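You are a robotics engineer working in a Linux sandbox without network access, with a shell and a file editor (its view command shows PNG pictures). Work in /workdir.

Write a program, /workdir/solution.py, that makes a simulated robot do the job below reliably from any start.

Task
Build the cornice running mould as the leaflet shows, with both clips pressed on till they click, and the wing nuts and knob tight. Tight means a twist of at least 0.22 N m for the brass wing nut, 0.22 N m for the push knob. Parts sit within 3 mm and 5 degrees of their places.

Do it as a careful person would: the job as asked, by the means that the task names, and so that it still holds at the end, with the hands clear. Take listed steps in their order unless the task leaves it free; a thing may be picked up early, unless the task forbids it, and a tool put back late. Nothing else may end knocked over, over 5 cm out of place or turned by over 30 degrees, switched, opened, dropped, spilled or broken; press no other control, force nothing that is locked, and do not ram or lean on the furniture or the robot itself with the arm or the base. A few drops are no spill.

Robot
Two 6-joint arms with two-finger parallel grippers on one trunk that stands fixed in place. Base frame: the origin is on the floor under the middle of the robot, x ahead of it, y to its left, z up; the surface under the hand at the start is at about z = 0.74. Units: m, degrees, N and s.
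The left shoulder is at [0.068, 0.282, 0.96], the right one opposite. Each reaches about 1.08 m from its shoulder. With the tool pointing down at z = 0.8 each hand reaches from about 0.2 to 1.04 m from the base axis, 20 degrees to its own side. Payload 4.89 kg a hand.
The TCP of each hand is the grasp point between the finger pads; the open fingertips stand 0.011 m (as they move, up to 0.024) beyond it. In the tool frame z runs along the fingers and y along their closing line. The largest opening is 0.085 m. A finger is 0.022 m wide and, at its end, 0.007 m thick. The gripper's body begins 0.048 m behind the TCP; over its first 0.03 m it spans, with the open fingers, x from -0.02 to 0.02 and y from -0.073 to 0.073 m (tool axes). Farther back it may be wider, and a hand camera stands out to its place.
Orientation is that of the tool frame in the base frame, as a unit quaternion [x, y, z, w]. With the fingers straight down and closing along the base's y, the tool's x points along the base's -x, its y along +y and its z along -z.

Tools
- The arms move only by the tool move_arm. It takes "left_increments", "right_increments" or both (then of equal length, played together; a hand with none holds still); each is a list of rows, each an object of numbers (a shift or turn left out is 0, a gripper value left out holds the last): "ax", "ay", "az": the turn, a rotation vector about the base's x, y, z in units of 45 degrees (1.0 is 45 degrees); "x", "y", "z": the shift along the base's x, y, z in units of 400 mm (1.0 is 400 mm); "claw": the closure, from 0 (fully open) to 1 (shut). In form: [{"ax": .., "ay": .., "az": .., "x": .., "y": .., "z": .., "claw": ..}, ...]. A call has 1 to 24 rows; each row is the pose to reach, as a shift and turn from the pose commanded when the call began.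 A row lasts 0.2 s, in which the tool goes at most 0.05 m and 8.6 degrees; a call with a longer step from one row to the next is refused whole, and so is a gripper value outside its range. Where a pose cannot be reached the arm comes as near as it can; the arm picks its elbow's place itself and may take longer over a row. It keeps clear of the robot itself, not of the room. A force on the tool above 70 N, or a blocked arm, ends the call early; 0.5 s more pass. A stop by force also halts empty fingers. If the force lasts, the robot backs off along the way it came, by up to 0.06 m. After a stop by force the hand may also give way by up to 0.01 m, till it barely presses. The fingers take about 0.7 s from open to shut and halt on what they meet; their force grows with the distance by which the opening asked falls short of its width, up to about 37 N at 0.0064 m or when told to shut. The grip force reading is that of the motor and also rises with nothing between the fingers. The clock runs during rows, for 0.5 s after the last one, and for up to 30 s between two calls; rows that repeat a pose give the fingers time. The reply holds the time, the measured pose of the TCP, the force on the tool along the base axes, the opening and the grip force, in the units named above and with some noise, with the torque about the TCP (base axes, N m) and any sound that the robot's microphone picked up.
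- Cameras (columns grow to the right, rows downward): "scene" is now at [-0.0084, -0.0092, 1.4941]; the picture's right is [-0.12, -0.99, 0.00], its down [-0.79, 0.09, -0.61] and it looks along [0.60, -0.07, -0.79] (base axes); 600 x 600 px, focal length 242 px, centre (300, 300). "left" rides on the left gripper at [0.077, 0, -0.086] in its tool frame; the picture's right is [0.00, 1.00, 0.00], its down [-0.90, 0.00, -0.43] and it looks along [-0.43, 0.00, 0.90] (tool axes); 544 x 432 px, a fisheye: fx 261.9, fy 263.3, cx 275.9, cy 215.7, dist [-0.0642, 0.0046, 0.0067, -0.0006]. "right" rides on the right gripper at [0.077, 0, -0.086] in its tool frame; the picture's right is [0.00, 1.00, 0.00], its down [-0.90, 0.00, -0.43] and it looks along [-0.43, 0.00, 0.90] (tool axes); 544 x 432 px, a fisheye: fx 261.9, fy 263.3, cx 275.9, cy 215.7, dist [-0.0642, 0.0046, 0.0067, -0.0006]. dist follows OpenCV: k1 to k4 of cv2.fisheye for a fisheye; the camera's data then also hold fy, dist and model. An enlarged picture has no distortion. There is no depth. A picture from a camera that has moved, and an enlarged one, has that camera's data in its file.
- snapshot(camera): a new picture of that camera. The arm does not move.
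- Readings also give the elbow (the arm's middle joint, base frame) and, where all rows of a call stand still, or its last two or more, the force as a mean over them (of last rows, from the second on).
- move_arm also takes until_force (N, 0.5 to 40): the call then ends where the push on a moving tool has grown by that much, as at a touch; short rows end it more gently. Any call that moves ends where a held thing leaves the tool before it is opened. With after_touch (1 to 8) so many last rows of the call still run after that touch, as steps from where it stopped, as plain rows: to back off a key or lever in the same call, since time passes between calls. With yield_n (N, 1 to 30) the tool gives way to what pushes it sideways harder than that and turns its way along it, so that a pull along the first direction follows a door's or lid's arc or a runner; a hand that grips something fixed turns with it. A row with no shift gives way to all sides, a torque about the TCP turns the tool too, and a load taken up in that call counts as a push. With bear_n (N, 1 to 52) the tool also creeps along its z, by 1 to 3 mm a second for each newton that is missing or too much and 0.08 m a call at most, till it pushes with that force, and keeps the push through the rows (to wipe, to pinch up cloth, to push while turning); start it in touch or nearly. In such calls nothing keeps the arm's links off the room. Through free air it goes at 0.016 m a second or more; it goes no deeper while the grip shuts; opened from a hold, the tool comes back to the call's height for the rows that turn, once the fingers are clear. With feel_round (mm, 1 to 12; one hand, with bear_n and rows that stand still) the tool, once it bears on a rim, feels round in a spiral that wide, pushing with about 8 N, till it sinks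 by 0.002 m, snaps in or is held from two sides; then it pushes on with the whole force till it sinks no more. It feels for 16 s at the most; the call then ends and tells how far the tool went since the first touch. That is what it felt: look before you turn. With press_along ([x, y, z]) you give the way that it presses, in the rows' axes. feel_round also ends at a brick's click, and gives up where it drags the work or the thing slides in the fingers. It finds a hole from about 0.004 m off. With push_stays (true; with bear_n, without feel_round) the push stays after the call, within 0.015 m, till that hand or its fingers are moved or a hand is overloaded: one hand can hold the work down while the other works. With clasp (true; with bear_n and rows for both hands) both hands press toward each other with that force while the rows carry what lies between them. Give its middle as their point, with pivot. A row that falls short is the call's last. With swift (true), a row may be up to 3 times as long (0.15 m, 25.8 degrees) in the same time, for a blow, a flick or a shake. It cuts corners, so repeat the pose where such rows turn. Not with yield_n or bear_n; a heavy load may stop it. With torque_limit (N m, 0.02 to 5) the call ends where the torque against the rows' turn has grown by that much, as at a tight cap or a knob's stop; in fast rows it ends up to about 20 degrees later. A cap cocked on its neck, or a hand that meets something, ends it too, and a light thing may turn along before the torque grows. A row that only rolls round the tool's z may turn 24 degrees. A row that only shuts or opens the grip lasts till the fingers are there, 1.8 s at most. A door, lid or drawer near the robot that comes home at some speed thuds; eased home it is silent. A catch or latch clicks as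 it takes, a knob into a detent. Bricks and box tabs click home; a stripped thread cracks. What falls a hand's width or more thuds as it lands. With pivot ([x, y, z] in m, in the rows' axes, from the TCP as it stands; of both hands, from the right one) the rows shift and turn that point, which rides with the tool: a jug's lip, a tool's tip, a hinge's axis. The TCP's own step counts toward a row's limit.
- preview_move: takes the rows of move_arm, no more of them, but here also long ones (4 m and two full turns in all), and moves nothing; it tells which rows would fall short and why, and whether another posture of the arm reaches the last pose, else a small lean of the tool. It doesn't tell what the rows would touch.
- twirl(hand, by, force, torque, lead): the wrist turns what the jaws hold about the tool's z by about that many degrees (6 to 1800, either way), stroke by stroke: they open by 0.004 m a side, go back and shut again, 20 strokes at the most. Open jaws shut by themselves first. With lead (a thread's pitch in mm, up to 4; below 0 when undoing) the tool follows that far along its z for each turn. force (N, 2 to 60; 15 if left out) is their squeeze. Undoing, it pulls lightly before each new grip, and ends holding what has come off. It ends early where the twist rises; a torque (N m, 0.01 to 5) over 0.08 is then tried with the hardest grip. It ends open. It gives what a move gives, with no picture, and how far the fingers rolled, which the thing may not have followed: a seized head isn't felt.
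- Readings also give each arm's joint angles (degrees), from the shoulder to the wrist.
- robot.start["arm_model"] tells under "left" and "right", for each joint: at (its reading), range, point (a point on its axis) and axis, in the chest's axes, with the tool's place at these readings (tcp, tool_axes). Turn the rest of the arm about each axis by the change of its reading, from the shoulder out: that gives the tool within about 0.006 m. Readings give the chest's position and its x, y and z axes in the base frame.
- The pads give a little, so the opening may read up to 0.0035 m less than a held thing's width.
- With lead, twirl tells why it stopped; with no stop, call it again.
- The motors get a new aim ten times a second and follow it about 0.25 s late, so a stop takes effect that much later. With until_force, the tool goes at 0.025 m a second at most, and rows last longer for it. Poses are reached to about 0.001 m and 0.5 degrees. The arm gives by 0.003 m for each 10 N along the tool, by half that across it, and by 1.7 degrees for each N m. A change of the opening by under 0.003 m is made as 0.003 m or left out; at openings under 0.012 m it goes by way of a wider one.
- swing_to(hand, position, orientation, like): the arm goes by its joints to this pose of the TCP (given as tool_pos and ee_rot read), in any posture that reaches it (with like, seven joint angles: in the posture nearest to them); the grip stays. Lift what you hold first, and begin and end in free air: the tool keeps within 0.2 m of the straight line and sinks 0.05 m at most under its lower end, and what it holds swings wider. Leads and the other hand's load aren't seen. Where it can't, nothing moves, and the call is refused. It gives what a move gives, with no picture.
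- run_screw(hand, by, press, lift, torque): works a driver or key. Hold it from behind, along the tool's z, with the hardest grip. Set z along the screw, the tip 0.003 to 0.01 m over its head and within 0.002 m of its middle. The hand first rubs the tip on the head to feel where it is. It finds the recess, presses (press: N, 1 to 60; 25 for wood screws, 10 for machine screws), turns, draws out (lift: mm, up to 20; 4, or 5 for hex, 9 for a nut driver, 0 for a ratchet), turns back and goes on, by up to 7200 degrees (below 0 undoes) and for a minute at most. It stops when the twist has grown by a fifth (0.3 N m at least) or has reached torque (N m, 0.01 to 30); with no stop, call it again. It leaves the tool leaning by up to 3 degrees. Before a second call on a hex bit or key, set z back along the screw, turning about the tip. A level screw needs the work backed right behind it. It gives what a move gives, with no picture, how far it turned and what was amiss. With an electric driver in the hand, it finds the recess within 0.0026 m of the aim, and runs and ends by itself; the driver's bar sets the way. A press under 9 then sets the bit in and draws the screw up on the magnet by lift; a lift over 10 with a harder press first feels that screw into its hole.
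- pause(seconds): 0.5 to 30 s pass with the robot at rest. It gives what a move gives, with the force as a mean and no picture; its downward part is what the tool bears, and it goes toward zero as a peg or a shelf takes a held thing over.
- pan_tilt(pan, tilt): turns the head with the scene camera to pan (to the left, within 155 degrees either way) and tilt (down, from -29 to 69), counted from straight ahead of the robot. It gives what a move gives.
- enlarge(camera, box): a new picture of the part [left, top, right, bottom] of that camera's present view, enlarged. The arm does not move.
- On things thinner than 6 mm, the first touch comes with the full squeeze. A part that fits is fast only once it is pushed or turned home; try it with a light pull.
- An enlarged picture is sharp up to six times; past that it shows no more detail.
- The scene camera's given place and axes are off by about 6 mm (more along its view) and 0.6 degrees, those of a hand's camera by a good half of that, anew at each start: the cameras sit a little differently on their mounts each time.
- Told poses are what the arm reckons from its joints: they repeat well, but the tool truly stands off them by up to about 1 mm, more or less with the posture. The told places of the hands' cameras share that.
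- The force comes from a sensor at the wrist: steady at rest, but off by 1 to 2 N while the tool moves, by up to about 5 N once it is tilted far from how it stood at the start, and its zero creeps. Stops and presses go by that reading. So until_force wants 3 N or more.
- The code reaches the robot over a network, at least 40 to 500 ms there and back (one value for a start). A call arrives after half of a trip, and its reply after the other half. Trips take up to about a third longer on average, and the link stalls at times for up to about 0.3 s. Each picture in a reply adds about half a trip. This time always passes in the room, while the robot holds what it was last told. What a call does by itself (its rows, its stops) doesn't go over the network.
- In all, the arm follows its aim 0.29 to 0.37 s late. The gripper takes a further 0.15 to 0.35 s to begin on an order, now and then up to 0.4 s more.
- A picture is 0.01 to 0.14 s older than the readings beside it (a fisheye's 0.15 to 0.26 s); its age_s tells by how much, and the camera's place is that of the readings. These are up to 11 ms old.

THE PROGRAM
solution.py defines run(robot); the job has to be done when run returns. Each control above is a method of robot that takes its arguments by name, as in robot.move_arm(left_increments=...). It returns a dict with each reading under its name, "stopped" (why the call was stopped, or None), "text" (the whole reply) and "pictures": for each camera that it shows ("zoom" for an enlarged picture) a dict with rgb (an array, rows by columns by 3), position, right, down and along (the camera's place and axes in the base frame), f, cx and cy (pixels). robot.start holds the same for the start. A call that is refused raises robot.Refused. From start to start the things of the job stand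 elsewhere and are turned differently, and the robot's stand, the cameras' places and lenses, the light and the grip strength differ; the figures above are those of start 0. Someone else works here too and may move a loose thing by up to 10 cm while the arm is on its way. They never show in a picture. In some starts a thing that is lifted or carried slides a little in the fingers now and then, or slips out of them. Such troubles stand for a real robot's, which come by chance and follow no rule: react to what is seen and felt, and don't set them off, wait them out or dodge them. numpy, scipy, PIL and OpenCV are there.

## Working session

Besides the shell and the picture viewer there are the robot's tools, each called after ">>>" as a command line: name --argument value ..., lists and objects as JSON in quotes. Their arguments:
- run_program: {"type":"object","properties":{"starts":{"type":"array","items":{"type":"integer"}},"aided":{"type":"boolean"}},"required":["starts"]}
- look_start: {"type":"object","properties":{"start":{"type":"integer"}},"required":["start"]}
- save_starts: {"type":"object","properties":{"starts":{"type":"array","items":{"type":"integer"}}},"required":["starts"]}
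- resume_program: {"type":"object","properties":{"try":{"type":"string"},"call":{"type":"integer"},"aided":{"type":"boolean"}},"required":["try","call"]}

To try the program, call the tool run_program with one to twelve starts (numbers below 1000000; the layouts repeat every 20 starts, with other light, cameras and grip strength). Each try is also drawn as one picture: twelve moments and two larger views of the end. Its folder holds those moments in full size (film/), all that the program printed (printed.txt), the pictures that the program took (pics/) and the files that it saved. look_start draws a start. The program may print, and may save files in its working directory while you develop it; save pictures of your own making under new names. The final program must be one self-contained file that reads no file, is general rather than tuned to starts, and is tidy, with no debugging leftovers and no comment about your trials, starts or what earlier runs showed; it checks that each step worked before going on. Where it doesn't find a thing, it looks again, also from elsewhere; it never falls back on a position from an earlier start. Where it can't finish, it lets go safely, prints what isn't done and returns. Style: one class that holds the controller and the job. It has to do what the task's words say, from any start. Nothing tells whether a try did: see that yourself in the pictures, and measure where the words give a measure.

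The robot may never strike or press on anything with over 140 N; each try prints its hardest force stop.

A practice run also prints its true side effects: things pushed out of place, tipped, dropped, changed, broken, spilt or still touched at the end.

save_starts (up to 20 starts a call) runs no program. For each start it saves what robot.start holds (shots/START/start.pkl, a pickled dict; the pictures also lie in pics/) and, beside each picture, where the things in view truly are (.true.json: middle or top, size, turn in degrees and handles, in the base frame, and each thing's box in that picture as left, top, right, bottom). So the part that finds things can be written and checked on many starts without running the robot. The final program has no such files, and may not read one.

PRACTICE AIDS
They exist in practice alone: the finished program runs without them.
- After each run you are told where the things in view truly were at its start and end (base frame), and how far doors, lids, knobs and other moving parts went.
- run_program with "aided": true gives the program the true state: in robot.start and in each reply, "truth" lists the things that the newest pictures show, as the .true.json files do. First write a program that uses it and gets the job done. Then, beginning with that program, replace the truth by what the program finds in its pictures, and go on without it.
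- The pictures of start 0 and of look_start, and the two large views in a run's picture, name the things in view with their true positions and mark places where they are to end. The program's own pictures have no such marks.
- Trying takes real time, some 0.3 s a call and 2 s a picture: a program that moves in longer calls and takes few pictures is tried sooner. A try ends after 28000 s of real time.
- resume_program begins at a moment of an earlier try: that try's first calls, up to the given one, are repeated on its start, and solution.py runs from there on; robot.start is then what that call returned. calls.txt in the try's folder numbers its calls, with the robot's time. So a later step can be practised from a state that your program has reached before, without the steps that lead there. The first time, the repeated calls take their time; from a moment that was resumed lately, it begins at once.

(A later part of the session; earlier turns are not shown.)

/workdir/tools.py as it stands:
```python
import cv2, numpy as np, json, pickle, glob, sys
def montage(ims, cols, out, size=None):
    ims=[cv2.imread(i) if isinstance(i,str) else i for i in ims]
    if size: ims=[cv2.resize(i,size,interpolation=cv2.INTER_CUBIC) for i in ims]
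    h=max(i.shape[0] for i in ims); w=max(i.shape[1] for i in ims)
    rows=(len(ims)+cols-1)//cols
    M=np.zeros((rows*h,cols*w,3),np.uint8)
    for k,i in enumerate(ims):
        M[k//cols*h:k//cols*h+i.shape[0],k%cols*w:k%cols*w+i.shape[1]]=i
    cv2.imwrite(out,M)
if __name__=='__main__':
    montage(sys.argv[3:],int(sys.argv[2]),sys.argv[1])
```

```bash
cd /workdir && cat src/g_looking.py src/h_handling.py
```

```text
    # ------------------------------------------------------------------------ looking

    def things(self, *without):
        """The (shape, pose) of all that is known to stand on the bench."""
        return self.rack + [(part.form, part.pose) for part in self.parts if part.pose is not None
                            and not any(part is other for other in without)]

    def heights(self, *without):
        return np.maximum(self.clutter, relief(self.things(*without)))

    def loose_parts(self):
        return [part for part in self.parts[1:] if not part.seat and part is not self.held]

    def fitted_parts(self):
        return [part for part in self.parts if part.seat]

    def view_of(self, picture, camera):
        view = moved_view(make_view(picture, camera), self.mounts[camera])
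        if camera == self.hand:
            view.covers = [(hand_cover(round(self.opening())), self.tool())]
        return view

    def look(self, camera=None):
        camera = camera or self.hand
        return self.view_of(self.call("snapshot", camera=camera)["pictures"][camera], camera)

    def zoom(self, view, point, width):
        """An enlarged view of what lies around a point."""
        whole = np.array(view.rgb.shape[1::-1])
        size = width * view.focal[0] / ((point - view.pose[:3, 3]) @ view.pose[:3, 2])
        size = int(np.clip(size, 90, 400))
        left, top = np.clip(project(view, point) - size / 2, 0, whole - size).astype(int).tolist()
        reply = self.call("enlarge", camera=view.camera, box=[left, top, left + size, top + size])
        return self.view_of(reply["pictures"]["zoom"], view.camera)

    def look_at(self, part):
        """The hand camera's whole view, and an enlarged one of a part."""
        view = self.look()
        return [view, self.zoom(view, apply(part.pose, part.form.middle), 2 * part.form.radius + 50)]

    def overview(self):
        self.stand_back()
        view = self.look("scene")
        return [self.zoom(view, np.array([400, y, BENCH]), 560) for y in (300, 0, -300)] + [view]

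    def sweep(self):
        """Views of the whole bench from close by, one after the other."""
        for hand, stops in itertools.product(HANDS[::-1], [((360, 330), (330, 110), (520, 110),
                                                            (540, 360))]):
            self.use(hand)
            for x, y in stops:
                self.travel(shift(x, y * SIDES[hand], BENCH + 210) @ DOWN, FULL_OPENING)
                yield self.look()

    def recognise(self, views, parts, least=0.55, anyhow=False):
        """Gives a pose to those of some missing parts that show clearly enough."""
        for kind in KINDS.values():
            missing = [part for part in parts if part.kind is kind and part.pose is None]
            rests = kind.rests if anyhow or "pillar" in kind.name else kind.rests[:1]
            found = [sighting for view in views if missing
                     for sighting in self.sightings(view, kind, rests)]
            for score, pose in sorted(found, key=lambda sighting: -sighting[0]):
                middle = apply(pose, kind.form.middle)
                taken = [gap_to(part.form, at, [middle])[0] < 8 for part in self.parts
                         for at in (part.pose, *part.misses) if part.kind is kind and at is not None]
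                if missing and score > least and not any(taken):
                    missing.pop().pose = pose
        return all(part.pose is not None for part in parts)

    def sightings(self, view, kind, rests):
        """The zinc has the bench's colour: it is sought by its edges alone, beside the stock."""
        if kind.colour:
            return sightings(view, kind, rests, self.things()[len(self.rack):])
        found = []
        for aside in (-120, -90, -60, -30, 30, 60, 90, 120) if self.stock.pose is not None else ():
            pose = best_match(view, kind.form, [self.stock.pose @ shift(aside)], 16)
            result = fit([view], [(kind.form, np.eye(4))], pose, FLAT_PLAY, self.things(), 2,
                         mount_play=(3, 3, 6, 0, 0, 0))
            found.append((result.support * min(1, result.count / 100), result.pose))
        return found

    def search(self, parts, views=()):
        """Finds missing parts, however they lie: in the given views, from above, or close by."""
        seen = list(views)
        if self.recognise(seen, parts) or self.recognise(seen, parts, 0.6, anyhow=True):
            return
        views = self.overview()[:3]
        for part in self.loose_parts():
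            if part.pose is not None and not self.confirm(part, views, 8, 0.45):
                parts = parts + [part]
                part.pose = None
        for views in itertools.chain([views], ([view] for view in self.sweep())):
            seen += views
            if self.recognise(views, parts) or self.recognise(views, parts, 0.6, anyhow=True):
                return
        self.recognise(seen, parts, 0.38, anyhow=True)

    def confirm(self, part, views, reach, least=0.55):
        """Corrects a part's pose by some views, if it shows in them about where it should be."""
        others, pieces = self.things(part), [(part.form, np.eye(4))]
        result = fit(views, pieces, part.pose, FLAT_PLAY, others, reach, mount_play=RANGE_PLAY)
        if result.support > least:
            self.shift_part(part, result.pose)
        return result.support > least

    def shift_part(self, part, pose):
        """Notes a part's new pose; what is fitted to it goes along."""
        change = pose @ inverse(part.pose)
        for other in self.fitted_parts():
            if part is self.slipper or other.seat.base == part.kind.name:
                other.pose = change @ other.pose
        part.pose = pose

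    def measure(self, part, views):
        """Finds a part's exact pose in two views; it may be propped up on something."""
        others, pieces = self.things(part), [(part.form, np.eye(4))]
        rough = fit(views, pieces, part.pose, (8, 8, 8, 6, 6, 8), others, 12)
        free = fit(views, pieces, rough.pose, (4, 4, 4, 4, 4, 6), others, 3)
        flat = fit(views, pieces, settled(part.kind, free.pose), FLAT_PLAY, others, 2,
                   mount_play=RANGE_PLAY)
        if part.kind.name == "clip":
            return self.accept(part, best_face(views, part.form, flat.pose, others))
        propped = max(difference(flat.pose, free.pose)) > 4.5 and free.support > flat.support + 0.05
        return self.accept(part, free if propped else flat)

    def accept(self, part, result):
        clear = result.weakest > 0.38 and result.support > 0.5
        if clear:
            self.shift_part(part, result.pose)
        return clear

    def calibrate(self, hand):
        """Finds how a hand's camera sits on its mount, by rolling the wrist over the slipper."""
        for _ in range(4):
            self.use(hand)
            x, y = np.clip(self.slipper.pose[:2, 3], (330, -180), (520, 180))
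            outward = heading((x, y) - self.arms[hand].points[0, :2]) + 15 * SIDES[hand]
            views, pose, mount = [], self.slipper.pose, np.eye(4)
            for roll in -120, -40, 40, 120:
                self.travel(shift(z=155) @ on_bench(x, y, outward - roll * SIDES[hand]) @ DOWN)
                views.append(self.look())
            for reach in 30, 6, 2:
                result = fit([moved_view(view, mount) for view in views],
                             [(self.slipper.form, np.eye(4))], pose, (20, 20, 0, 0, 0, 4),
                             reach=reach, mount_play=(4, 4, 6, 0.5, 0.5, 0.5))
                pose, mount = result.pose, mount @ result.mount
            if result.weakest > 0.5:
                self.slipper.pose, self.mounts[hand] = pose, self.mounts[hand] @ mount
                return
            self.slipper.pose = None
            self.find(self.slipper)
        raise RuntimeError("the hand cameras could not be checked against the slipper")

    def find(self, part, views=()):
        if part.pose is None:
            self.search([part], views)
        if part.pose is None:
            part.misses = []
            raise RuntimeError(f"the {part.kind.name} is nowhere to be seen")

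    def survey(self):
        """Checks the cameras, finds all parts and maps what else stands on the bench."""
        self.call("pan_tilt", pan=0, tilt=60)
        views = self.overview()
        self.recognise(views[:3], self.parts)
        self.clutter = clutter_map(views, self.things())
        self.find(self.slipper)
        for hand in HANDS:
            self.calibrate(hand)
        views = self.overview()
        mount = fit(views[:3], [(self.slipper.form, np.eye(4))], self.slipper.pose, (0,) * 6,
                    reach=30, mount_play=(7, 7, 10, 0.7, 0.7, 0.7)).mount
        self.mounts["scene"] = self.mounts["scene"] @ mount
        views = [moved_view(view, mount) for view in views]
        for part in self.loose_parts():
            part.pose = None
        seen, closer = views[:3], self.sweep()
        fresh = seen
        while fresh and not self.recognise(fresh, self.parts):
            fresh = list(itertools.islice(closer, 1))
            seen = seen + fresh
        self.recognise(seen, self.parts, 0.38)
        self.rack = [(RACK, part.pose) for part in self.parts
                     if part.kind.name in PLATES and part.pose is not None]
        self.clutter = clutter_map(views, self.things())

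    # ------------------------------------------------------------------------ choosing a grip

    def reaches(self, hand, pose, heights):
        """Whether an arm can take a pose with its wrist clear of the bench's things."""
        arm, wrist = self.arms[hand], apply(pose, -WRIST * Z)
        ways = {side: length((wrist - self.arms[side].points[0])[:2]) for side in HANDS}
        if not 300 < ways.pop(hand) < 880 or min(ways.values()) < 325 or wrist[1] * SIDES[hand] < -240:
            return False
        angles = solve_arm(arm, pose, 7)
        return angles is not None and headroom(heights, forward(arm, angles)[1][3:5]) > 100

    def easiest(self, hand, ends, heights):
        """Of some ends of a carry, the cheapest one that an arm can reach."""
        base = self.arms[hand].points[0]
        costs = [end.cost + (wrap(heading(-end.tool[:3, 0]) - heading(end.tool[:3, 3] - base))
                             / 130) ** 2 + length(end.tool[:3, 3] - base) / 600 for end in ends]
        for i in np.argsort(costs):
            if costs[i] < 50 and self.reaches(hand, ends[i].tool, heights):
                return costs[i], ends[i]
        return np.inf, None

    def plan(self, part, goals, slant=50):
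        """Chooses the hand and grip that take a part to one of some (cost, pose) goals."""
        known = relief(self.things(part, *self.fitted_parts() * (part is self.slipper)))
        maps = np.array([cv2.erode(known, disc(2))] + [
            cv2.dilate(heights, disc(margin))
            for heights, margin in itertools.product((known, self.clutter), (2, 10))])
        broad = cv2.dilate(np.maximum(known, self.clutter), disc(60))
        starts = [(0, part.pose @ twin) for twin in part.kind.twins]
        options = []
        for cost, grip, width in grips_of(part.kind):
            picks = [start for start in starts if lean(start[1] @ grip @ DOWN) < 50]
            places = [goal for goal in goals if lean(goal[1] @ grip @ DOWN) < slant]
            if picks and places:
                ends = [[grip_at(*end, grip, width, maps) for end in side]
                        for side in (picks, places)]
                for hand in HANDS:
                    (first, pick), (last, place) = (self.easiest(hand, side, broad) for side in ends)
                    options.append(SimpleNamespace(
                        cost=cost + first + last + 0.3 * (hand != self.hand), hand=hand,
                        grip=grip, width=width, pick=pick, place=place))
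        for option in sorted(options, key=lambda option: option.cost)[:8]:
            if option.cost < np.inf:
                self.use(option.hand)
                if self.passable(option.pick.tool) and self.passable(option.place.tool):
                    return option
        return None

    def passable(self, goal):
        route = self.route(self.aim[self.hand], shift(z=110) @ goal)
        poses = route[::-1 - len(route) // 8][::-1] + [goal]
        return "short" not in self.call("preview_move", **self.rows(poses))["text"]

    def spots(self, part, rests):
        """The (cost, pose) of some roomy places on the bench to put a part down."""
        room = room_in(np.maximum(self.heights(part), relief([(ZONE, self.site)])))
        places = GRID[33:215:7, ::7].reshape(-1, 3)
        reach = np.min([length((places - arm.points[0])[:, :2]) for arm in self.arms.values()], 0)
        places = places[(reach > 335) & (abs(places[:, 1]) < 430)]
        goals = []
        for rest, yaw in itertools.product(rests, range(0, 360, 30)):
            free = room[cells(places[:, None] + footprint(part.form, turn(Z, yaw) @ rest))].min(1)
            costs = 60 / np.clip(free - 6, 1, 30) + length(places - part.pose[:3, 3]) / 200
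            goals += [(costs[i], on_bench(*places[i, :2], yaw) @ rest)
                      for i in np.argsort(costs)[:9:4] if free[i] > 8]
        return goals

    # ------------------------------------------------------------------------ taking and putting

    def fetch(self, part, goals, slant=50):
        """Takes a part so that it can go to one of the goals, by way of the bench if need be.

        goals gives the (cost, pose) goals as things then stand. Returns the goal chosen.
        """
        for _ in range(8):
            self.find(part)
            for other in self.burdens(part):
                self.set_aside(other)
            option = self.plan(part, goals(), slant)
            if option is None:
                self.set_aside(part)
            elif self.take(part, option):
                return option.place
        raise RuntimeError(f"the {part.kind.name} could not be picked up")

    def neighbours(self, part, gap):
        return [other for other in self.loose_parts() if other is not part
                and other.pose is not None
                and gap_to(part.form, part.pose, apply(other.pose, other.form.edges[:, 0])).min() < gap]

    def burdens(self, part):
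        """The loose parts that may be leaning or standing on a part."""
        top = apply(part.pose, part.form.solids[0])[:, 2].max()
        return [other for other in self.neighbours(part, 4) if other.kind.name not in PLATES
                and other.form.radius < part.form.radius
                and apply(other.pose, other.form.corners)[:, 2].max() > top]

    def set_aside(self, part, crowded_out=False):
        """Stands a part on a free spot: upright, or on its side where it lay upside down."""
        for _ in range(6):
            self.find(part)
            for other in self.burdens(part):
                self.set_aside(other)
            option = self.plan(part, self.spots(part, part.kind.rests[:1]))
            if option is None and lean(part.pose) > 60:
                sides = [rest for rest in part.kind.rests if 60 < lean(rest) < 120]
                option = self.plan(part, self.spots(part, sides))
            if option is None:
                crowd = self.neighbours(part, 12) or self.neighbours(part, 40)
                if crowded_out or not crowd:
                    break
                self.set_aside(crowd[0], crowded_out=True)
            elif self.take(part, option):
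                return self.put_down(option.place)
        raise RuntimeError(f"the {part.kind.name} could not be moved")

    def take(self, part, option):
        """Looks at a part from two sides and grips it, unless it no longer lies as planned."""
        part.pose, pick = option.pick.pose, option.pick.tool
        roll = -35 * np.sign(solve_arm(self.arms[self.hand], pick)[5])
        views = []
        for pose in shift(z=110) @ pick @ turn(Z, -roll), shift(z=55) @ pick:
            self.travel(self.clear_of_things(pose, option.pick.opening), option.pick.opening)
            views += self.look_at(part)
        if not self.measure(part, views):
            missed, part.pose = part.pose, None
            self.find(part, views[2:3])
            part.misses.append(missed)
            return False
        for other in self.neighbours(part, 80):
            self.confirm(other, views[::2], 6, 0.6)
        way, spin = difference(pick, part.pose @ option.grip)
        if way > 5 or spin > 8:
            return False
        pick = part.pose @ option.grip
        lowest = apply(pick, hand_points(round(option.width)))[:, 2].min()
        goal = shift(z=max(0, BENCH + 1.5 - lowest)) @ pick
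        self.move(shift(z=self.tool()[2, 3] - goal[2, 3]) @ goal)
        if self.feel(goal, 5, 4) > 2.5:
            raise RuntimeError(f"the fingers met something on the way to the {part.kind.name}")
        self.play([self.aim[self.hand]], 0)
        if not -4 < self.opening() - option.width < 2:
            raise RuntimeError(f"the fingers did not close on the {part.kind.name}")
        offset = (inverse(self.tool()) @ pick)[:3, 3] * (1, 0, 1)
        self.held, self.hold = part, shift(*offset) @ inverse(option.grip)
        self.width, self.origin, part.misses = option.width, option.pick, []
        self.origin.pose = part.pose
        self.feel(shift(z=14) @ self.aim[self.hand], 20, 5)
        return True

    def clear_of_things(self, pose, opening):
        """A pose of the empty hand, raised as far as it takes to be clear of everything."""
        heights = cv2.dilate(self.heights(), disc(8))
        return shift(z=max(0, 8 - headroom(heights, apply(pose, hand_points(round(opening)))))) @ pose

    def watch_hold(self, views):
        """Finds how the held part sits between the pads, where it may have slid down."""
        part, frame = self.held, self.tool() @ shift(z=15)
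        pieces, others = [(part.form, np.eye(4))], self.things(part)
        spin = 4 if part.kind.name == "wing nut" else 0.5
        result = fit(views, pieces, part.pose, (1, 0.3, 0.1, 0.1, 0.2, spin), others, 1.5, frame)
        slid = max((fit(views, pieces, shift(z=-drop) @ part.pose, (1, 0.3, 3, 0.1, 2, spin), others,
                        2, frame) for drop in range(-4, 25, 4)), key=lambda result: result.support)
        slid = fit(views, pieces, slid.pose, (1, 0.3, 2, 0.1, 2, spin), others, 1, frame)
        if slid.support > result.support + 0.06 and max(difference(slid.pose, result.pose)) > 1.5:
            result = slid
        if result.support > 0.4:
            self.hold = inverse(self.tool()) @ result.pose
            self.shift_part(part, result.pose)
        return result.support > 0.4

    def put_down(self, end):
        """Lowers the held part till the bench bears it, and lets go."""
        clear = 75 if self.held.kind.name in PLATES else 25
        self.travel(shift(z=clear) @ end.pose @ inverse(self.hold))
        self.watch_hold([self.look()])
        goal = end.pose @ inverse(self.hold)
        self.move(shift(z=clear) @ goal)
        if self.feel(shift(z=6) @ goal, 4, 4) < 2:
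            self.feel(shift(z=-8) @ goal, 4, 1.3)
        part = self.held
        self.release(end.opening)
        self.shift_part(part, end.pose)

    def release(self, opening):
        self.held = None
        self.play([self.aim[self.hand]], opening)

    def let_go(self):
        """Puts back what is held, opens the fingers and lifts the hand clear."""
        try:
            if self.held:
                self.put_down(self.origin)
        except (RuntimeError, self.robot.Refused):
            if self.held:
                self.play(between(self.aim[self.hand], shift(z=-250) @ self.aim[self.hand], 4),
                          until_force=4)
        self.release(min(self.opening() + 10, FULL_OPENING))
        self.play(between(self.aim[self.hand], shift(z=70) @ self.aim[self.hand], 15))

    # ------------------------------------------------------------------------ setting out

    def choose_site(self):
        """The slipper's pose with room for the whole mould that takes the fewest moves."""
        sites = np.array([self.slipper.pose] + [on_bench(*site) for site in itertools.product(
            range(250, 480, 15), range(-180, 240, 15), range(-180, 1, 15))])

        def spread(points):
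            return np.einsum("sij,pj->spi", sites[:, :3, :3], points) + sites[:, None, :3, 3]

        outline = spread(np.vstack([footprint(self.slipper.form), footprint(self.stock.form),
                                    [(0, 52, 0), (0, -52, 0), (25, 190, 0)]]))
        room = room_in(np.maximum(self.clutter, relief(self.rack)))[cells(outline)].min(1)
        room = np.minimum(room, outline[..., 0].min(1) - BENCH_FRONT)
        costs = 20 / np.clip(room - 4, 0.1, 25) + 1.3 * (np.arange(len(sites)) > 0)
        studs = spread([(-STUD_X, 0, 0), (STUD_X, 0, 0), (0, 170, 0)])
        for arm in self.arms.values():
            ways = (studs - arm.points[0])[..., :2]
            costs += 0.1 * np.maximum(abs(length(ways) - 580).max(1) - 240, 0)
            costs += 20 * ((unit(ways[:, 2]) * sites[:, :2, 1]).sum(1) < -0.8)
        costs += 0.1 * np.maximum(abs(studs[..., 1]).max(1) - 225, 0)
        hindrances = [[] for _ in sites]
        for part in self.loose_parts():
            if part.pose is not None and part.kind.name not in PLATES:
                points = footprint(part.form, part.pose) + (BENCH + 1) * Z
                local = np.einsum("sji,spj->spi", sites[:, :3, :3], points - sites[:, None, :3, 3])
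                faces = ZONE.planes[part.kind.name != "cheek block"]
                inside = (local @ faces[:, :3].T + faces[:, 3]).max(2).min(1) < 0
                costs += inside * (1.5 if part.kind.name == "brace" else 1)
                for i in np.flatnonzero(inside):
                    hindrances[i].append(part)
        best = (costs - 0.3 * sites[:, 0, 1]).argmin()
        return sites[best], hindrances[best]

    def set_out(self):
        """Makes room for the mould and lays the slipper there."""
        self.find(self.slipper)
        self.site, hindrances = self.choose_site()
        for part in sorted(hindrances, key=lambda part: -part.form.corners[:, 2].max()):
            self.set_aside(part)
        if max(difference(self.slipper.pose, self.site)) > 5:
            self.put_down(self.fetch(self.slipper, lambda: [(0, self.site)]))
```

```bash
cd /workdir && cat build.py dev/debug.py dl.sh dev/sf.py ed.py; ls runs dev
```

```text
"""build.py [final] [stop=TITLE] [resume=runs/X/state_N.pkl] [extra=file]"""
import sys,glob
o=dict(a.split('=',1) if '=' in a else (a,1) for a in sys.argv[1:])
s=''.join(open(f).read() for f in sorted(glob.glob('/workdir/src/[a-z]_*.py')))
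if 'final' not in o:
    d=open('/workdir/dev/debug.py').read()
    if 'extra' in o: d=d.replace('#EXTRA',open(o['extra']).read())
    import pickle; arm=pickle.dumps(pickle.load(open("/workdir/shots/0/start.pkl","rb"))["arm_model"])
    s+=d+f"\nARM={arm!r}\nSTOP_AT={o.get('stop')!r}\nRESUME={open(o['resume'],'rb').read() if 'resume' in o else None!r}\n"
open('/workdir/solution.py','w').write(s); compile(s,'solution.py','exec')


# ======== development only ========
import pickle, sys, time, traceback, os
np.set_printoptions(precision=1, suppress=True, linewidth=200)
cv2.setNumThreads(1)
LOG = open('dev.txt', 'w'); ME = [None]
def log(*a):
    m = ME[0]; print(f"[{m.ncall} {m.reading['clock']:.0f}s]", *a, file=LOG, flush=True)
def fmt(p): return 'None' if p is None else f"({p[0,3]:.1f},{p[1,3]:.1f},{p[2,3]-BENCH:.1f} y{heading(p[:3,0]):.1f} l{lean(p):.1f})"
NAMES = {id(f): n for n, f in SHAPES.items()}
_fit = fit; FITS = []
def fit(views, pieces, pose, play, others=(), reach=4.0, frame=None, mount_play=(0,) * 6):
    r = _fit(views, pieces, pose, play, others, reach, frame, mount_play)
    who = sys._getframe(1).f_code.co_name
    if who not in ('sightings', '<genexpr>') and ME[0] is not None:
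        form = pieces[0][0]; R = np.eye(3) if frame is None else frame[:3, :3]
        d = (apply(r.pose, form.middle) - apply(pose, form.middle)) @ R
        log(f"   fit#{len(FITS)} {who} {NAMES[id(form)]} s{r.support:.2f}/{r.weakest:.2f} n{r.count} d{d} r{turn_between(pose, r.pose) @ R}")
        FITS.append(dict(views=[(v.id, v.pose) for v in views], name=NAMES[id(form)], start=pose, pose=r.pose, play=play, reach=reach, frame=frame, mount=r.mount,
                         others=[(NAMES.get(id(f), 'rack'), p) for f, p in others]))
    return r
STATE = 'aim hand mounts rack_ clutter site mould_lost'.split()
class Dev(MouldBuilder):
    def __init__(s, robot):
        s.ncall = 0; s.views = []; ME[0] = s
        if 'arm_model' not in robot.start: robot.start['arm_model'] = pickle.loads(ARM)
        super().__init__(robot)
    def call(s, control, **kw):
        s.ncall += 1
        r = super().call(control, **kw)
        extra = {k: v for k, v in r.items() if not k.startswith(('left_', 'right_', 'chest', 'head', 'stopped', 'left joints', 'right joints')) and k not in ('text', 'clock', 'pictures', 'truth')}
        opts = {k: v for k, v in kw.items() if 'increments' not in k}
        if control == 'preview_move':
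            if 'short' in r['text']: log('  preview', r['text'][:200])
        elif 'left_tool_pos' in r and (extra or r['stopped'] or control != 'move_arm' or set(opts) - {'until_force'}):
            h = s.hand
            log(f"  {control} {opts} {fmt(s.tool() @ DOWN)} F{r[h+'_wrist_force']} M{r[h+'_moment']} o{s.opening():.1f}", (r['stopped'] or '')[:150].replace('the force on the tool changed by as much as was asked; the commanded pose now lies on the row', 'touch').split("'s line")[0], extra or '')
        return r
    def view_of(s, picture, camera):
        v = super().view_of(picture, camera); v.id = len(s.views)
        s.views.append((dict(picture, rgb=cv2.imencode('.png', np.asarray(picture['rgb']))[1]), camera, s.tool() if camera == s.hand else None, s.opening(), v.pose, s.ncall))
        return v
    def save(s, tag):
        s.rack_ = [p for _, p in s.rack]
        st = {k: getattr(s, k, None) for k in STATE}
        st['parts'] = [(p.pose, None if p.seat is None else [i for i, x in enumerate(SEATS) if x is p.seat][0]) for p in s.parts]
        pickle.dump(st, open(f'state_{s.ncall}.pkl', 'wb'))
    def load(s, st):
        for k in STATE: setattr(s, k, st[k])
        s.rack = [(RACK, p) for p in s.rack_]
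        for p, (pose, i) in zip(s.parts, st['parts']): p.pose = pose; p.seat = None if i is None else SEATS[i]
    def survey(s):
        if RESUME: return s.load(pickle.loads(RESUME))
        super().survey()
        for p in s.parts: log('  found', p.kind.name, fmt(p.pose))
        for c, m in s.mounts.items(): log('  mount', c, m[:3, 3], turn_between(np.eye(4), m))
    def fit_part(s, seat):
        if any(p.seat is seat for p in s.parts): return
        if seat.title == STOP_AT: raise KeyboardInterrupt
        log('STEP', seat.title); s.save(seat.title)
        return super().fit_part(seat)
    def set_out(s):
        if s.stock.seat: return
        s.save('set_out'); return super().set_out()
def traced(name, show):
    def method(s, *a, **k):
        try: r = getattr(MouldBuilder, name)(s, *a, **k)
        except RuntimeError as e:
            if not getattr(e, 'told', 0): log('!!', name, e); e.told = 1
            raise
        log(' ' + name, show(s, r, *a, **k)); return r
    if hasattr(MouldBuilder, name): setattr(Dev, name, method)
traced('plan', lambda s, r, part, *a, **k: f"{part.kind.name} {fmt(part.pose)} -> " + ('None' if r is None else f"{r.hand} c{r.cost:.1f} w{r.width} o{r.pick.opening:.0f} {fmt(r.pick.tool @ DOWN)} {fmt(r.place.tool @ DOWN)}"))
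traced('take', lambda s, r, part, o: f"{part.kind.name} {r} o{s.opening():.1f}")
traced('choose_site', lambda s, r: f"{fmt(r[0])} {[p.kind.name for p in r[1]]}")
traced('put_down', lambda s, r, end: fmt(end.pose))
traced('search', lambda s, r, parts, *a, **k: [(p.kind.name, fmt(p.pose)) for p in parts])
traced('line_up', lambda s, r, seat, *a: f"{a} err {s.tool()[:3,3] - s.over(seat, *a)[:3,3]}")
traced('enter', lambda s, r, *a: r)
traced('push_home', lambda s, r, seat, *a: f"short {s.tool()[2,3] - s.over(seat)[2,3]:.1f}")
for _n in ('follow', 'feel', 'fetch', 'set_aside', 'find', 'calibrate'):
    def _mk(name):
        def method(s, *a, **k):
            try: return getattr(MouldBuilder, name)(s, *a, **k)
            except RuntimeError as e:
                if not getattr(e, 'told', 0): log('!!', name, e, fmt(s.tool() @ DOWN), s.reading['text'][-200:] if name == 'follow' else ''); e.told = 1
                raise
        setattr(Dev, name, method)
    _mk(_n)
#EXTRA
def run(robot):
    d = Dev(robot); t0 = time.process_time()
    try: d.build()
    except KeyboardInterrupt: pass
    except Exception: print(traceback.format_exc()[-900:]); log(traceback.format_exc())
    log('END cpu', round(time.process_time() - t0))
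    pickle.dump((d.views, FITS), open('log.pkl', 'wb')); d.save('end')
#!/bin/bash
# dl.sh RUN [FROM] [TO]: short dev log
d=$(ls -d /workdir/runs/*$1 | tail -1)
sed -n "/${2:-.}/,/${3:-END}/p" $d/dev.txt | grep -v "${X:-fit#}" | sed 's/stopped in row//; s/move_arm//; s/until_force//; s/ hand)//' | cut -c1-${W:-170}
exec(open('/workdir/dev/lib.py').read())
ims=[]
for a in sys.argv[1:]:
    if 'start' in a: R=Run(a)
    elif a[0]=='v': ims.append(cv2.resize((255*(R.view(int(a[1:])).rgb[...,::-1].clip(0,255)/255)**.7).astype('u1'),(440,440)))
    else: k,_,w=a.partition(':'); ims.append(R.show(int(k),int(w or -1),440))
montage(ims,min(4,len(ims)),'/workdir/tmp/a.png')
import glob
def sub(old,new,n=1):
    hits=[f for f in sorted(glob.glob('/workdir/src/[a-z]_*.py'))+['/workdir/dev/debug.py'] if old in open(f).read()]
    assert len(hits)==1,(hits,old[:60]); s=open(hits[0]).read(); assert n==0 or s.count(old)==n,(s.count(old),old[:60])
    open(hits[0],'w').write(s.replace(old,new))
def fn(name,new):
    """replace a whole function or method (name like '    def foo' or 'def foo')"""
    import re
    ind=len(name)-len(name.lstrip())
    for f in sorted(glob.glob('/workdir/src/[a-z]_*.py')):
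        L=open(f).read().split('\n')
        for i,l in enumerate(L):
            if l.startswith(name+'('):
                j=i+1
                while j<len(L) and (not L[j].strip() or len(L[j])-len(L[j].lstrip())>ind): j+=1
                if new.strip():
                    while not L[j-1].strip(): j-=1
                    L[i:j]=new.strip('\n').split('\n')
                else: L[i:j]=[]
                open(f,'w').write('\n'.join(L)); return
    raise KeyError(name)
dev:
base0.py
c0.py
collect.py
debug.py
lib.py
sf.py
t1.py
t2.py
t3.py
t4.py
t5.py
t6.py
t7.py

runs:
001_start0
003_start0
004_start0
005_start0
006_start0
007_start0
008_start20
008_start21
008_start22
008_start23
008_start24
008_start26
008_start27
008_start29
008_start31
008_start33
008_start34
008_start37
009_start6
010_start4
011_start4
012_start4
013_start4
```

```bash
cd /workdir && cat src/c_vision.py src/d_finding.py src/e_room.py; cat dev/lib.py
```

```text
# ---------------------------------------------------------------------------- cameras

def make_view(picture, camera):
    """A picture with its lens and its camera's pose (x right, y down, z along the view)."""
    told = np.eye(4)
    axes = np.array([picture["right"], picture["down"], picture["along"]], float).T
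    told[:3, :3] = Rotation.from_matrix(axes).as_matrix()
    told[:3, 3] = 1000 * np.array(picture["position"], float)
    focal = np.array([picture["f"], picture.get("fy", picture["f"])], float)
    return SimpleNamespace(
        camera=camera, told=told, pose=told, focal=focal, covers=[], cache={},
        centre=np.array([picture["cx"], picture["cy"]], float) - 0.5,
        fisheye=picture["dist"] if picture.get("model") == "fisheye" else None,
        rgb=cv2.GaussianBlur(np.asarray(picture["rgb"], np.float32), (0, 0), 0.6))


def distort(view, angle):
    return angle * (1 + sum(k * angle ** (2 * i + 2) for i, k in enumerate(view.fisheye)))


def project(view, points):
    local = (np.asarray(points, float) - view.pose[:3, 3]) @ view.pose[:3, :3]
    if view.fisheye is None:
        scale = 1 / np.maximum(local[..., 2], 1e-3)
    else:
        aside = length(local[..., :2]) + 1e-9
        scale = distort(view, np.minimum(np.arctan2(aside, local[..., 2]), 1.6)) / aside
    return local[..., :2] * scale[..., None] * view.focal + view.centre


def camera_rays(view, pixels):
    """The unit rays through some pixels, in the camera's axes."""
    flat = (np.asarray(pixels, float) - view.centre) / view.focal
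    depth = np.ones(flat.shape[:-1])
    if view.fisheye is not None:
        angles = np.linspace(0, 1.6, 800)
        angle = np.interp(length(flat), distort(view, angles), angles)
        flat, depth = unit(flat) * np.sin(angle)[..., None], np.cos(angle)
    return unit(np.concatenate([flat, np.asarray(depth)[..., None]], -1))


def at_height(view, pixels, height):
    """Where the rays through some pixels meet a level plane."""
    rays = camera_rays(view, pixels) @ view.pose[:3, :3].T
    reach = (height - view.pose[2, 3]) / np.minimum(rays[..., 2], -1e-3)
    return view.pose[:3, 3] + rays * reach[..., None]


def in_picture(view, pixels, border=4):
    size = np.array(view.rgb.shape[1::-1])
    inside = ((pixels > border) & (pixels < size - 1 - border)).all(-1)
    if view.fisheye is not None:
        inside &= length((pixels - view.centre) / view.focal) < 0.97
    return inside


def sample(image, pixels, mode=cv2.INTER_LINEAR):
    """The image's values at an array of pixels."""
    grid = np.asarray(pixels, np.float32).reshape(len(pixels), -1, 2)
    values = cv2.remap(image, grid, None, mode, borderMode=cv2.BORDER_REPLICATE)
    return values.reshape(pixels.shape[:-1] + image.shape[2:])


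# ---------------------------------------------------------------------------- fitting edges

def outline_edges(view, form, pose):
    """The edge samples of a shape that face a camera, in the shape's own frame."""
    eye = view.pose[:3, 3]
    sight = unit(apply(inverse(pose), eye) - form.edges[:, 0])
    facing = np.einsum("nkj,nj->nk", form.edges[:, 2:], sight)
    outline = (facing[:, 0] > 0) != (facing[:, 1] > 0)
    edges = form.edges[outline | (form.sharp & (facing.min(1) > 0.12)), :2]
    return edges[~hidden(apply(pose, edges[:, 0]), eye, [(form, pose)])]


def visible_edges(view, form, pose, others=()):
    """Those of them that show in the picture."""
    edges = outline_edges(view, form, pose)
    points = apply(pose, edges[:, 0])
    return edges[in_picture(view, project(view, points))
                 & ~hidden(points, view.pose[:3, 3], others)
                 & ~hidden(points, view.pose[:3, 3], view.covers, margin=1.5)]


def edge_lines(view, pose, edges):
    """The pixel, direction and normal of each edge sample in the picture."""
    pixels = project(view, apply(pose, edges[:, 0]))
    along = unit(project(view, apply(pose, edges[:, 0] + 0.1 * edges[:, 1])) - pixels)
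    return pixels, along, along[:, ::-1] * (1, -1)


def edge_maps(view):
    """For each of twelve directions, how clearly an edge with that normal shows at each pixel."""
    if "edges" not in view.cache:
        smooth = cv2.GaussianBlur(view.rgb, (0, 0), 0.6)
        dx, dy = (cv2.Sobel(smooth, cv2.CV_32F, *order, scale=1 / 8) for order in ((1, 0), (0, 1)))
        xx, yy, xy = (dx * dx).sum(2), (dy * dy).sum(2), (dx * dy).sum(2)
        power = np.hypot(xx - yy, 2 * xy) / (3 + 0.06 * length(smooth)) ** 2
        clarity = power / (0.4 + 0.5 * power + 0.5 * cv2.dilate(power, np.ones((3, 3))))
        angle = np.arctan2(2 * xy, xx - yy)
        view.cache["edges"] = np.array([
            255 * clarity * np.maximum(0, np.cos(angle - k * np.pi / 6)) ** 2 for k in range(12)
        ]).astype(np.uint8)
    return view.cache["edges"]


def edge_scores(maps, pixels, across, radius):
    """How well edge samples lie on the edge maps, for each shift up to the radius."""
    layers = np.round(np.arctan2(across[:, 1], across[:, 0]) * 12 / np.pi).astype(int) % 12
    total = np.zeros((2 * radius + 1, 2 * radius + 1), np.float32)
    for layer, (u, v) in zip(layers, np.round(pixels).astype(int).tolist()):
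        left, top = max(0, radius - u), max(0, radius - v)
        window = maps[layer, v - radius + top:v + radius + 1, u - radius + left:u + radius + 1]
        total[top:top + window.shape[0], left:left + window.shape[1]] += window
    return total / (255 * len(pixels))


def peak(scores):
    """The shift with the best score, and that score."""
    row, column = np.unravel_index(scores.argmax(), scores.shape)
    return np.array([column, row]) - len(scores) // 2, scores[row, column]


def best_shift(view, lines, radius):
    """The shift of the picture that lays some edge lines best on its edges."""
    pixels, _, across = (np.vstack(column) for column in zip(*lines))
    rows, columns = np.mgrid[-radius:radius + 1, -radius:radius + 1]
    nearness = 1 - 0.15 * (rows ** 2 + columns ** 2) / radius ** 2
    scores = cv2.GaussianBlur(edge_scores(edge_maps(view), pixels, across, radius), (0, 0), 0.8)
    return peak(scores * nearness)[0]


def seek_edges(view, pixels, along, across, reach):
    """Looks for each edge within reach (pixels) across it.

    Gives the plane through the camera and the edge found, how far off it lay and how clear it is.
    """
    steps = np.arange(-np.ceil(reach) - 2, np.ceil(reach) + 2.1, 0.5)
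    line = pixels[:, None] + steps[:, None] * across[:, None]
    profile = sum(sample(view.rgb, line + k * along[:, None], cv2.INTER_CUBIC)
                  for k in (-1.5, 0, 1.5)) / 3
    slope = length(profile[:, 2:] - profile[:, :-2])
    contrast = (slope / (3 + 0.06 * length(profile[:, 1:-1])))[:, 1:-1]
    before, here, after = slope[:, :-2], slope[:, 1:-1], slope[:, 2:]
    clarity = np.where((here > before) & (here >= after), contrast ** 2 / (0.5 + contrast ** 2), 0)
    best = (clarity * np.exp(-0.5 * (steps[2:-2] / reach) ** 2)).argmax(1)
    pick = np.arange(len(best)), best
    bend = np.minimum(before[pick] - 2 * here[pick] + after[pick], -1e-6)
    offset = steps[2:-2][best] + np.clip(0.25 * (before[pick] - after[pick]) / bend, -0.25, 0.25)
    found = pixels + offset[:, None] * across
    planes = unit(np.cross(camera_rays(view, found - along), camera_rays(view, found + along)))
    return planes, offset, clarity[pick]


def nudge(frame, step):
    """The motion by a step (shift, then rotation vector) given in a frame."""
    return frame @ shift(*step[:3]) @ turn(step[3:]) @ inverse(frame)


def leverage(frame, points, normals):
    """How far points move along their normals for each unit of a step in a frame."""
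    arms = np.cross(points - frame[:3, 3], normals)
    return np.hstack([normals @ frame[:3, :3], np.radians(arms @ frame[:3, :3])])


def fit(views, pieces, pose, play, others=(), reach=4.0, frame=None, mount_play=(0,) * 6):
    """Moves a rigid group of (shape, place) pieces till its edges lie on those in the views.

    play tells how far the group may be off along and about the axes of the frame (level, at
    its middle, if left out). With mount_play, the camera's place on its mount is fitted too.
    Gives the pose, the mount's correction, and the number of edge samples and their share found.
    """
    if frame is None:
        frame = shift(*apply(pose @ pieces[0][1], pieces[0][0].middle))
    scale = np.concatenate([play, mount_play])
    state, start, mount = np.zeros(12), pose, np.eye(4)
    for stage, width in enumerate((3, 3, 2.5, 2, 1.5, 1.5)):
        normal, pull, found = np.eye(12), -state, []
        moved = [moved_view(view, mount) for view in views]
        placed = [(form, pose @ place) for form, place in pieces]
        if stage in (0, 2):
            shown = [[visible_edges(view, *piece, placed[:i] + placed[i + 1:] + list(others))
                      for i, piece in enumerate(placed)] for view in moved]
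        for view, groups in zip(moved, shown):
            groups = [(at, edges) for (_, at), edges in zip(placed, groups) if len(edges)]
            if not groups:
                continue
            points = np.vstack([apply(at, edges[:, 0]) for at, edges in groups])
            lines = [edge_lines(view, *group) for group in groups]
            pixels, along, across = (np.vstack(column) for column in zip(*lines))
            density = view.focal[0] / length(points - view.pose[:3, 3])
            grain = max(1.0, 0.25 * np.median(density))
            if stage == 0:
                pixels = pixels + best_shift(view, lines, int(reach * np.median(density)) + 1)
            span = width * grain
            planes, offset, clarity = seek_edges(view, pixels, along, across, span)
            normals = planes @ view.pose[:3, :3].T * density[:, None]
            miss = ((points - view.pose[:3, 3]) * normals).sum(1)
            rates = scale * np.hstack([leverage(frame, points, normals),
                                       -leverage(view.pose, points, normals)])
            weight = clarity ** 2 / (1 + (offset / (0.5 * span)) ** 2) ** 2 / span ** 2
            normal += rates.T @ (rates * weight[:, None])
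            pull -= rates.T @ (weight * miss)
            found.append(clarity * np.exp(-0.5 * (offset / grain) ** 2))
        state = state + np.linalg.solve(normal, pull)
        pose = nudge(frame, (state * scale)[:6]) @ start
        mount = nudge(np.eye(4), (state * scale)[6:])
    count = sum(map(len, found))
    return SimpleNamespace(pose=pose, mount=mount, count=count,
                           support=sum(map(sum, found)) / max(count, 20),
                           weakest=min((share.mean() for share in found), default=0))


def moved_view(view, mount):
    return SimpleNamespace(**{**vars(view), "pose": view.pose @ mount})


# ---------------------------------------------------------------------------- finding parts

CELL = 2.0
GRID = np.stack(np.meshgrid(np.arange(170, 800, CELL), np.arange(-630, 630, CELL), BENCH,
                            indexing="ij"), -1)[:, :, 0]
COARSE = GRID[::2, ::2]
FLAT_PLAY = (5, 5, 0, 0, 0, 5)
RANGE_PLAY = (0, 0, 1, 0, 0, 0)


def within(values, low, high, softness):
    return np.clip(np.minimum(values - low, high - values) / softness + 0.5, 0, 1)


def bench_colour(view):
    pixels = project(view, GRID[15:-80:4, 90:-90:4])
    shown = in_picture(view, pixels) & (sample(silhouette(view, view.covers), pixels) == 0)
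    return 1 + np.median(sample(view.rgb, pixels)[shown] if shown.any() else view.rgb[0], axis=0)


def tones(view):
    """The hue, the saturation and the brightness against the bench of each pixel."""
    if "tones" not in view.cache:
        hue, saturation, value = cv2.split(cv2.cvtColor(view.rgb, cv2.COLOR_RGB2HSV))
        view.cache["tones"] = (hue + 90) % 360 - 90, saturation, value / bench_colour(view).max()
    return view.cache["tones"]


def colour_map(view, colour):
    """How well each pixel has a colour; a light colour may also be washed out by glare."""
    hue, saturation, brightness = tones(view)
    match = (within(hue, *colour[:2], 6) * within(saturation, *colour[2:4], 0.1)
             * within(brightness, colour[4], 99, 0.1 + 0.6 * colour[4]))
    glare = within(view.rgb[..., :2].min(2), 215, 999, 30) * (colour[4] > 0)
    return np.maximum(match, 0.9 * glare)


def silhouette(view, things, margin=0):
    """The pixels that some (shape, pose) things cover."""
    mask = np.zeros(view.rgb.shape[:2], np.uint8)
    for form, pose in things:
        for corners in form.solids:
            pixels = project(view, apply(pose, corners)).clip(-2000, 2000).round()
            cv2.fillConvexPoly(mask, cv2.convexHull(pixels.astype(np.int32)), 1)
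    return cv2.dilate(mask, np.ones((2 * margin + 1, 2 * margin + 1), np.uint8))


def on_grid(view, image, grid):
    """An image's values at a grid of points; zero outside the picture."""
    pixels = project(view, grid)
    return sample(np.float32(image), pixels) * in_picture(view, pixels)


def blobs(chart, size, count):
    """The places and turns where a chart over the bench best shows a patch of a given size."""
    half = int(max(size) / 4 / CELL) + 5
    dx, dy = 2 * CELL * np.mgrid[-half:half + 1, -half:half + 1]
    yaws = np.linspace(0, 180, 1 + int(abs(size[0] - size[1]) / 4), endpoint=False)
    responses = []
    for c, s in zip(np.cos(np.radians(yaws)), np.sin(np.radians(yaws))):
        out = np.maximum(abs(c * dx + s * dy) - size[0] / 2, abs(c * dy - s * dx) - size[1] / 2)
        patch, ring = out < 1, (out > 6) & (out < 16)
        responses.append(cv2.filter2D(chart, -1, patch / patch.sum() - 0.8 * ring / ring.sum()))
    best, found = np.max(responses, 0), []
    while len(found) < count and best.max() > 0.08:
        cell = np.unravel_index(best.argmax(), best.shape)
        found.append((*COARSE[cell][:2], yaws[np.argmax([r[cell] for r in responses])]))
        best[length(COARSE - COARSE[cell]) < max(22, 0.25 * max(size))] = 0
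    return found


def colour_match(view, colours, form, pose):
    """How well a shape's silhouette holds a colour that its surroundings lack."""
    inside = silhouette(view, [(form, pose)])
    ring = silhouette(view, [(form, pose)], 7) - silhouette(view, [(form, pose)], 3)
    return cv2.mean(colours, inside)[0] - 0.6 * cv2.mean(colours, ring)[0]


def best_match(view, form, poses, reach):
    """Of some poses, each free to slide by the reach, the one that lies best on edges."""
    if "wide edges" not in view.cache:
        view.cache["wide edges"] = np.array([
            layer // 2 + cv2.dilate(layer, np.ones((3, 3))) // 2 for layer in edge_maps(view)])
    best = 0, poses[0]
    for pose in poses:
        edges = visible_edges(view, form, pose)
        if len(edges) > 20:
            middle = apply(pose, form.middle)
            radius = int(reach * view.focal[0] / length(middle - view.pose[:3, 3])) + 1
            pixels, _, across = edge_lines(view, pose, edges)
            step, score = peak(edge_scores(view.cache["wide edges"], pixels, across, radius))
            if score > best[0]:
                there = at_height(view, project(view, middle) + step, middle[2])
                best = score, shift(*there - middle) @ pose
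    return best[1]


def sightings(view, kind, rests, known):
    """The (score, pose) of each place in a view that looks like a kind of part."""
    colours = colour_map(view, kind.colour) * (1 - silhouette(view, known + view.covers, 1))
    found = []
    for rest in rests:
        corners = apply(rest, kind.form.corners)
        size = np.ptp(corners, axis=0)
        grid = COARSE + Z * np.median(apply(rest, kind.form.solids[0])[:, 2])
        chart = on_grid(view, colours, grid) * (unit(view.pose[:3, 3] - grid)[..., 2] > 0.68)
        for x, y, yaw in blobs(chart, size[:2], 4 + int(400 / size.max())):
            span = 360 if lean(rest) > 1 else max(kind.repeat, 1)
            turns = np.arange(0, span, 15 if size.max() < 50 else 10)
            if size.max() > 100:
                turns = np.add.outer(np.arange(0, span, 180), np.arange(-6, 7, 1.5)).ravel()
            poses = [on_bench(x, y, yaw + angle) @ rest for angle in turns]
            pose = best_match(view, kind.form, poses, 8 + 0.12 * size.max())
            tilt = 8 * (lean(rest) > 1)
            result = fit([view], [(kind.form, np.eye(4))], pose, (4, 4, 0, tilt, tilt, 6), known, 2,
                         mount_play=(3, 3, 6, 0, 0, 0))
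            shown = result.count / max(len(outline_edges(view, kind.form, result.pose)), 1)
            match = max(colour_match(view, colours, kind.form, result.pose), 0)
            found.append((result.support * (match * min(shown, 1)) ** 0.5, result.pose))
    return found


def best_face(views, form, pose, others):
    """The best fit of a shape that is nearly a cube, out of all its quarter turns."""
    fits = []
    for spin in Rotation.create_group("O").as_rotvec(degrees=True):
        turned = pose @ shift(*form.middle) @ turn(spin) @ shift(*-form.middle)
        fits.append(fit(views, [(form, np.eye(4))], turned, FLAT_PLAY, others, 1.5,
                        mount_play=RANGE_PLAY))
    return max(fits, key=lambda result: result.support + 0.02 * (lean(result.pose) < 5))


def settled(kind, pose):
    """The nearest pose in which a part lies square on the bench, or stands in the rack."""
    axes = np.vstack([pose[:3, :3].T, -pose[:3, :3].T])
    up, middle = axes[axes[:, 2].argmax()], apply(pose, kind.form.middle)
    pose = nudge(shift(*middle), np.append((0, 0, 0), np.degrees(np.cross(up, Z)))) @ pose
    floor = apply(kind.rests[0], kind.form.corners)[:, 2].min() * (lean(pose) < 5)
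    return shift(z=BENCH + floor - apply(pose, kind.form.corners)[:, 2].min()) @ pose


# ---------------------------------------------------------------------------- room on the bench

def clutter_map(views, known):
    """A cautious guess at the height of whatever is neither bare bench nor a known thing."""
    bare = np.zeros(GRID.shape[:2], bool)
    for view in views:
        red, green, blue = cv2.split(cv2.blur(view.rgb, (3, 3)) / bench_colour(view))
        warmth, brightness = (red + 0.1) / (blue + 0.1), np.maximum(red, green)
        plain = (warmth > 0.55) & (warmth < 1.35) & (brightness > 0.3) & (brightness < 1.6)
        bare |= on_grid(view, plain | silhouette(view, known, 6), GRID) > 0.5
    taken = cv2.morphologyEx(np.uint8(~bare), cv2.MORPH_OPEN, disc(5))
    taken = ndimage.binary_fill_holes(cv2.morphologyEx(taken, cv2.MORPH_CLOSE, disc(8)))
    return np.float32(taken * np.clip(2 * room_in(~taken), 40, 280))


def disc(radius):
    return cv2.getStructuringElement(cv2.MORPH_ELLIPSE, (2 * int(radius / CELL) + 1,) * 2)


def room_in(heights):
    """How far each cell lies from the nearest one that is taken."""
    return CELL * ndimage.distance_transform_edt(heights == 0)


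def cells(points):
    """The rows and columns of the bench's grid under some points."""
    index = ((points[..., :2] - GRID[0, 0, :2]) / CELL).round().astype(np.int32)
    return index[..., 0].clip(0, GRID.shape[0] - 1), index[..., 1].clip(0, GRID.shape[1] - 1)


def relief(things):
    """The heights of some (shape, pose) things over the bench."""
    heights = np.zeros(GRID.shape[:2], np.float32)
    solids = [apply(pose, corners) for form, pose in things for corners in form.solids]
    for corners in sorted(solids, key=lambda corners: corners[:, 2].max()):
        outline = cv2.convexHull(np.column_stack(cells(corners)[::-1]))
        cv2.fillConvexPoly(heights, outline, max(corners[:, 2].max() - BENCH, 1))
    return heights


def headroom(heights, points):
    """How far the lowest of some points stays over each of a stack of height maps."""
    return (points[:, 2] - BENCH - heights[(..., *cells(points))]).min(-1)


def footprint(form, pose=np.eye(4)):
    """Points on the bench under a shape's edges."""
    points = apply(pose, form.edges[:, 0]) * (1, 1, 0)
    return np.unique((points / 5).round(), axis=0) * 5


def grips_of(kind):
    """The (cost, tool's pose in the part's frame, width) of each way to take a kind of part."""
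    for rank, (point, yaw, width) in enumerate(kind.grips):
        for side, tilt in itertools.product((0, 180), range(-180, 180, 15)):
            depth = 9 - 6.5 * abs(np.sin(np.radians(2 * tilt)))
            yield 0.3 * rank, (shift(*point) @ turn(Z, yaw + side) @ DOWN @ turn(Y, tilt)
                               @ shift(z=depth - fingertip(width))), width


def between(start, end, stride, swing=8.0):
    """Poses in a straight line from one pose to another, without the first."""
    way, spin = end[:3, 3] - start[:3, 3], turn_between(start, end)
    count = int(max(length(way) / stride, length(spin) / swing) + 0.999) or 1
    axes = shift(*-start[:3, 3]) @ start
    return [shift(*start[:3, 3] + way * share) @ turn(spin, share) @ axes
            for share in np.arange(1, count + 1) / count]


def thinned(path, stride):
    """Poses along a path, after its first, that each lie one row's way from the one before."""
    dense = [pose for start, end in zip(path, path[1:]) for pose in between(start, end, 8, 2)]
    kept = [path[0]]
    for pose, following in zip(dense, dense[1:]):
        if (length(following[:3, 3] - kept[-1][:3, 3]) > stride
                or length(turn_between(kept[-1], following)) > 8):
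            kept.append(pose)
    return kept[1:] + [path[-1]]


def grip_at(cost, pose, grip, width, maps):
    """One end of a carry, with the opening that suits it and a cost for slant and crowding."""
    tool, choices = pose @ grip, []
    shut = headroom(maps, apply(tool, hand_points(round(width))))
    for opening, extra in (min(width + 22, FULL_OPENING), 0), (width + 9, 0.5):
        room = np.minimum(shut, headroom(maps, apply(tool, hand_points(round(opening)))))
        choices.append((extra + (room < -1.5) @ np.array([100, 3, 1, 4, 1]), opening))
    crowding, opening = min(choices)
    return SimpleNamespace(cost=cost + crowding + lean(tool @ DOWN) / 20, pose=pose, tool=tool,
                           opening=opening)
import pickle,time,sys,glob,json,os
exec(compile(''.join(open(_f).read() for _f in sorted(glob.glob('/workdir/src/[a-z]_*.py'))),'/workdir/solution.py','exec'))
sys.path.insert(0,'/workdir')
from tools import montage
np.set_printoptions(precision=2,suppress=True,linewidth=170)
KIND={'mould slipper':'slipper','cheek block':'cheek block','mould stock':'stock','zinc cornice profile':'zinc profile','packing piece':'packing piece','red pillar':'red pillar','green pillar':'green pillar','brace':'brace','saddle clip':'clip','brass wing nut':'wing nut','push knob':'knob'}
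def true_things(T):
    out=[]
    for t in T:
        if t['name'] in KIND:
            k=KIND[t['name']]
            out.append((k,shift(*1000*np.array(t['centre']))@turn(Z,t['yaw'])@shift(*-SHAPES[k].middle),t['tilt']))
    return out
def draw(v,things,scale=1.5,col=(0,255,0),gamma=1):
    im=cv2.resize((255*(v.rgb[...,::-1].clip(0,255)/255)**gamma).astype('u1'),None,fx=scale,fy=scale,interpolation=cv2.INTER_CUBIC)
    for f,p in things:
        e=visible_edges(v,f,p,things)
        for u in (project(v,apply(p,e[:,0]))+.5)*scale-.5:
            x,y=np.round(u).astype(int); im[y:y+1+(scale>2),x:x+1+(scale>2)]=col
    return im
def load8(s):
    log=pickle.load(open(f'/workdir/runs/008_start{s}/log.pkl','rb')); V=[]
    for tag,cam,pic,T,tool,op in log:
        v=make_view(pic,cam); v.tag=tag; v.tool=tool
        if tool is not None: v.covers=[(hand_cover(round(op)),tool)]
        V.append(v)
    return V,true_things(log[0][3])
def form_of(n): return RACK if n=='rack' else SHAPES[n]
class Run:
    def __init__(s,name):
        s.dir=sorted(glob.glob(f'/workdir/runs/*{name}'))[-1]; s.V,s.F=pickle.load(open(s.dir+'/log.pkl','rb'))
    def view(s,i,pose=None):
        pic,cam,tool,op,p,call=s.V[i]; v=make_view(dict(pic,rgb=cv2.imdecode(pic['rgb'],1)),cam); v.pose=p if pose is None else pose; v.tool=tool; v.call=call; v.id=i; v.opening=op
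        if tool is not None: v.covers=[(hand_cover(round(op)),tool)]
        return v
    def fit(s,k):
        f=SimpleNamespace(**s.F[k]); f.views=[s.view(*a) for a in f.views]; f.form=SHAPES[f.name]; f.others=[(form_of(n),p) for n,p in f.others]; return f
    def show(s,k,which=-1,size=500,gamma=.6,start=True):
        f=s.fit(k); v=moved_view(f.views[which],f.mount)
        return overlay(v,f.form,[(f.start,(0,0,255))]*start+[(f.pose,(0,255,0))],f.others,size,gamma,f'#{k}')
def overlay(v,form,poses,others=(),size=500,gamma=.6,text=''):
    u=project(v,apply(poses[-1][0],form.corners)).clip(0,544); c=(u.min(0)+u.max(0))/2; w=np.ptp(u,axis=0).max()*1.15+30; k=size/w
    M=np.array([[k,0,size/2-k*c[0]],[0,k,size/2-k*c[1]]])
    im=cv2.warpAffine((255*(v.rgb[...,::-1].clip(0,255)/255)**gamma).astype('u1'),M,(size,size),flags=cv2.INTER_CUBIC)
    for p,col in poses:
        e=visible_edges(v,form,p,others)
        for x,y in np.round(project(v,apply(p,e[:,0]))*k+M[:,2]).astype(int):
            if 0<=x<size and 0<=y<size: im[y:y+2,x:x+2]=col
    cv2.putText(im,text,(4,18),0,.6,(0,255,255),1); return im
```

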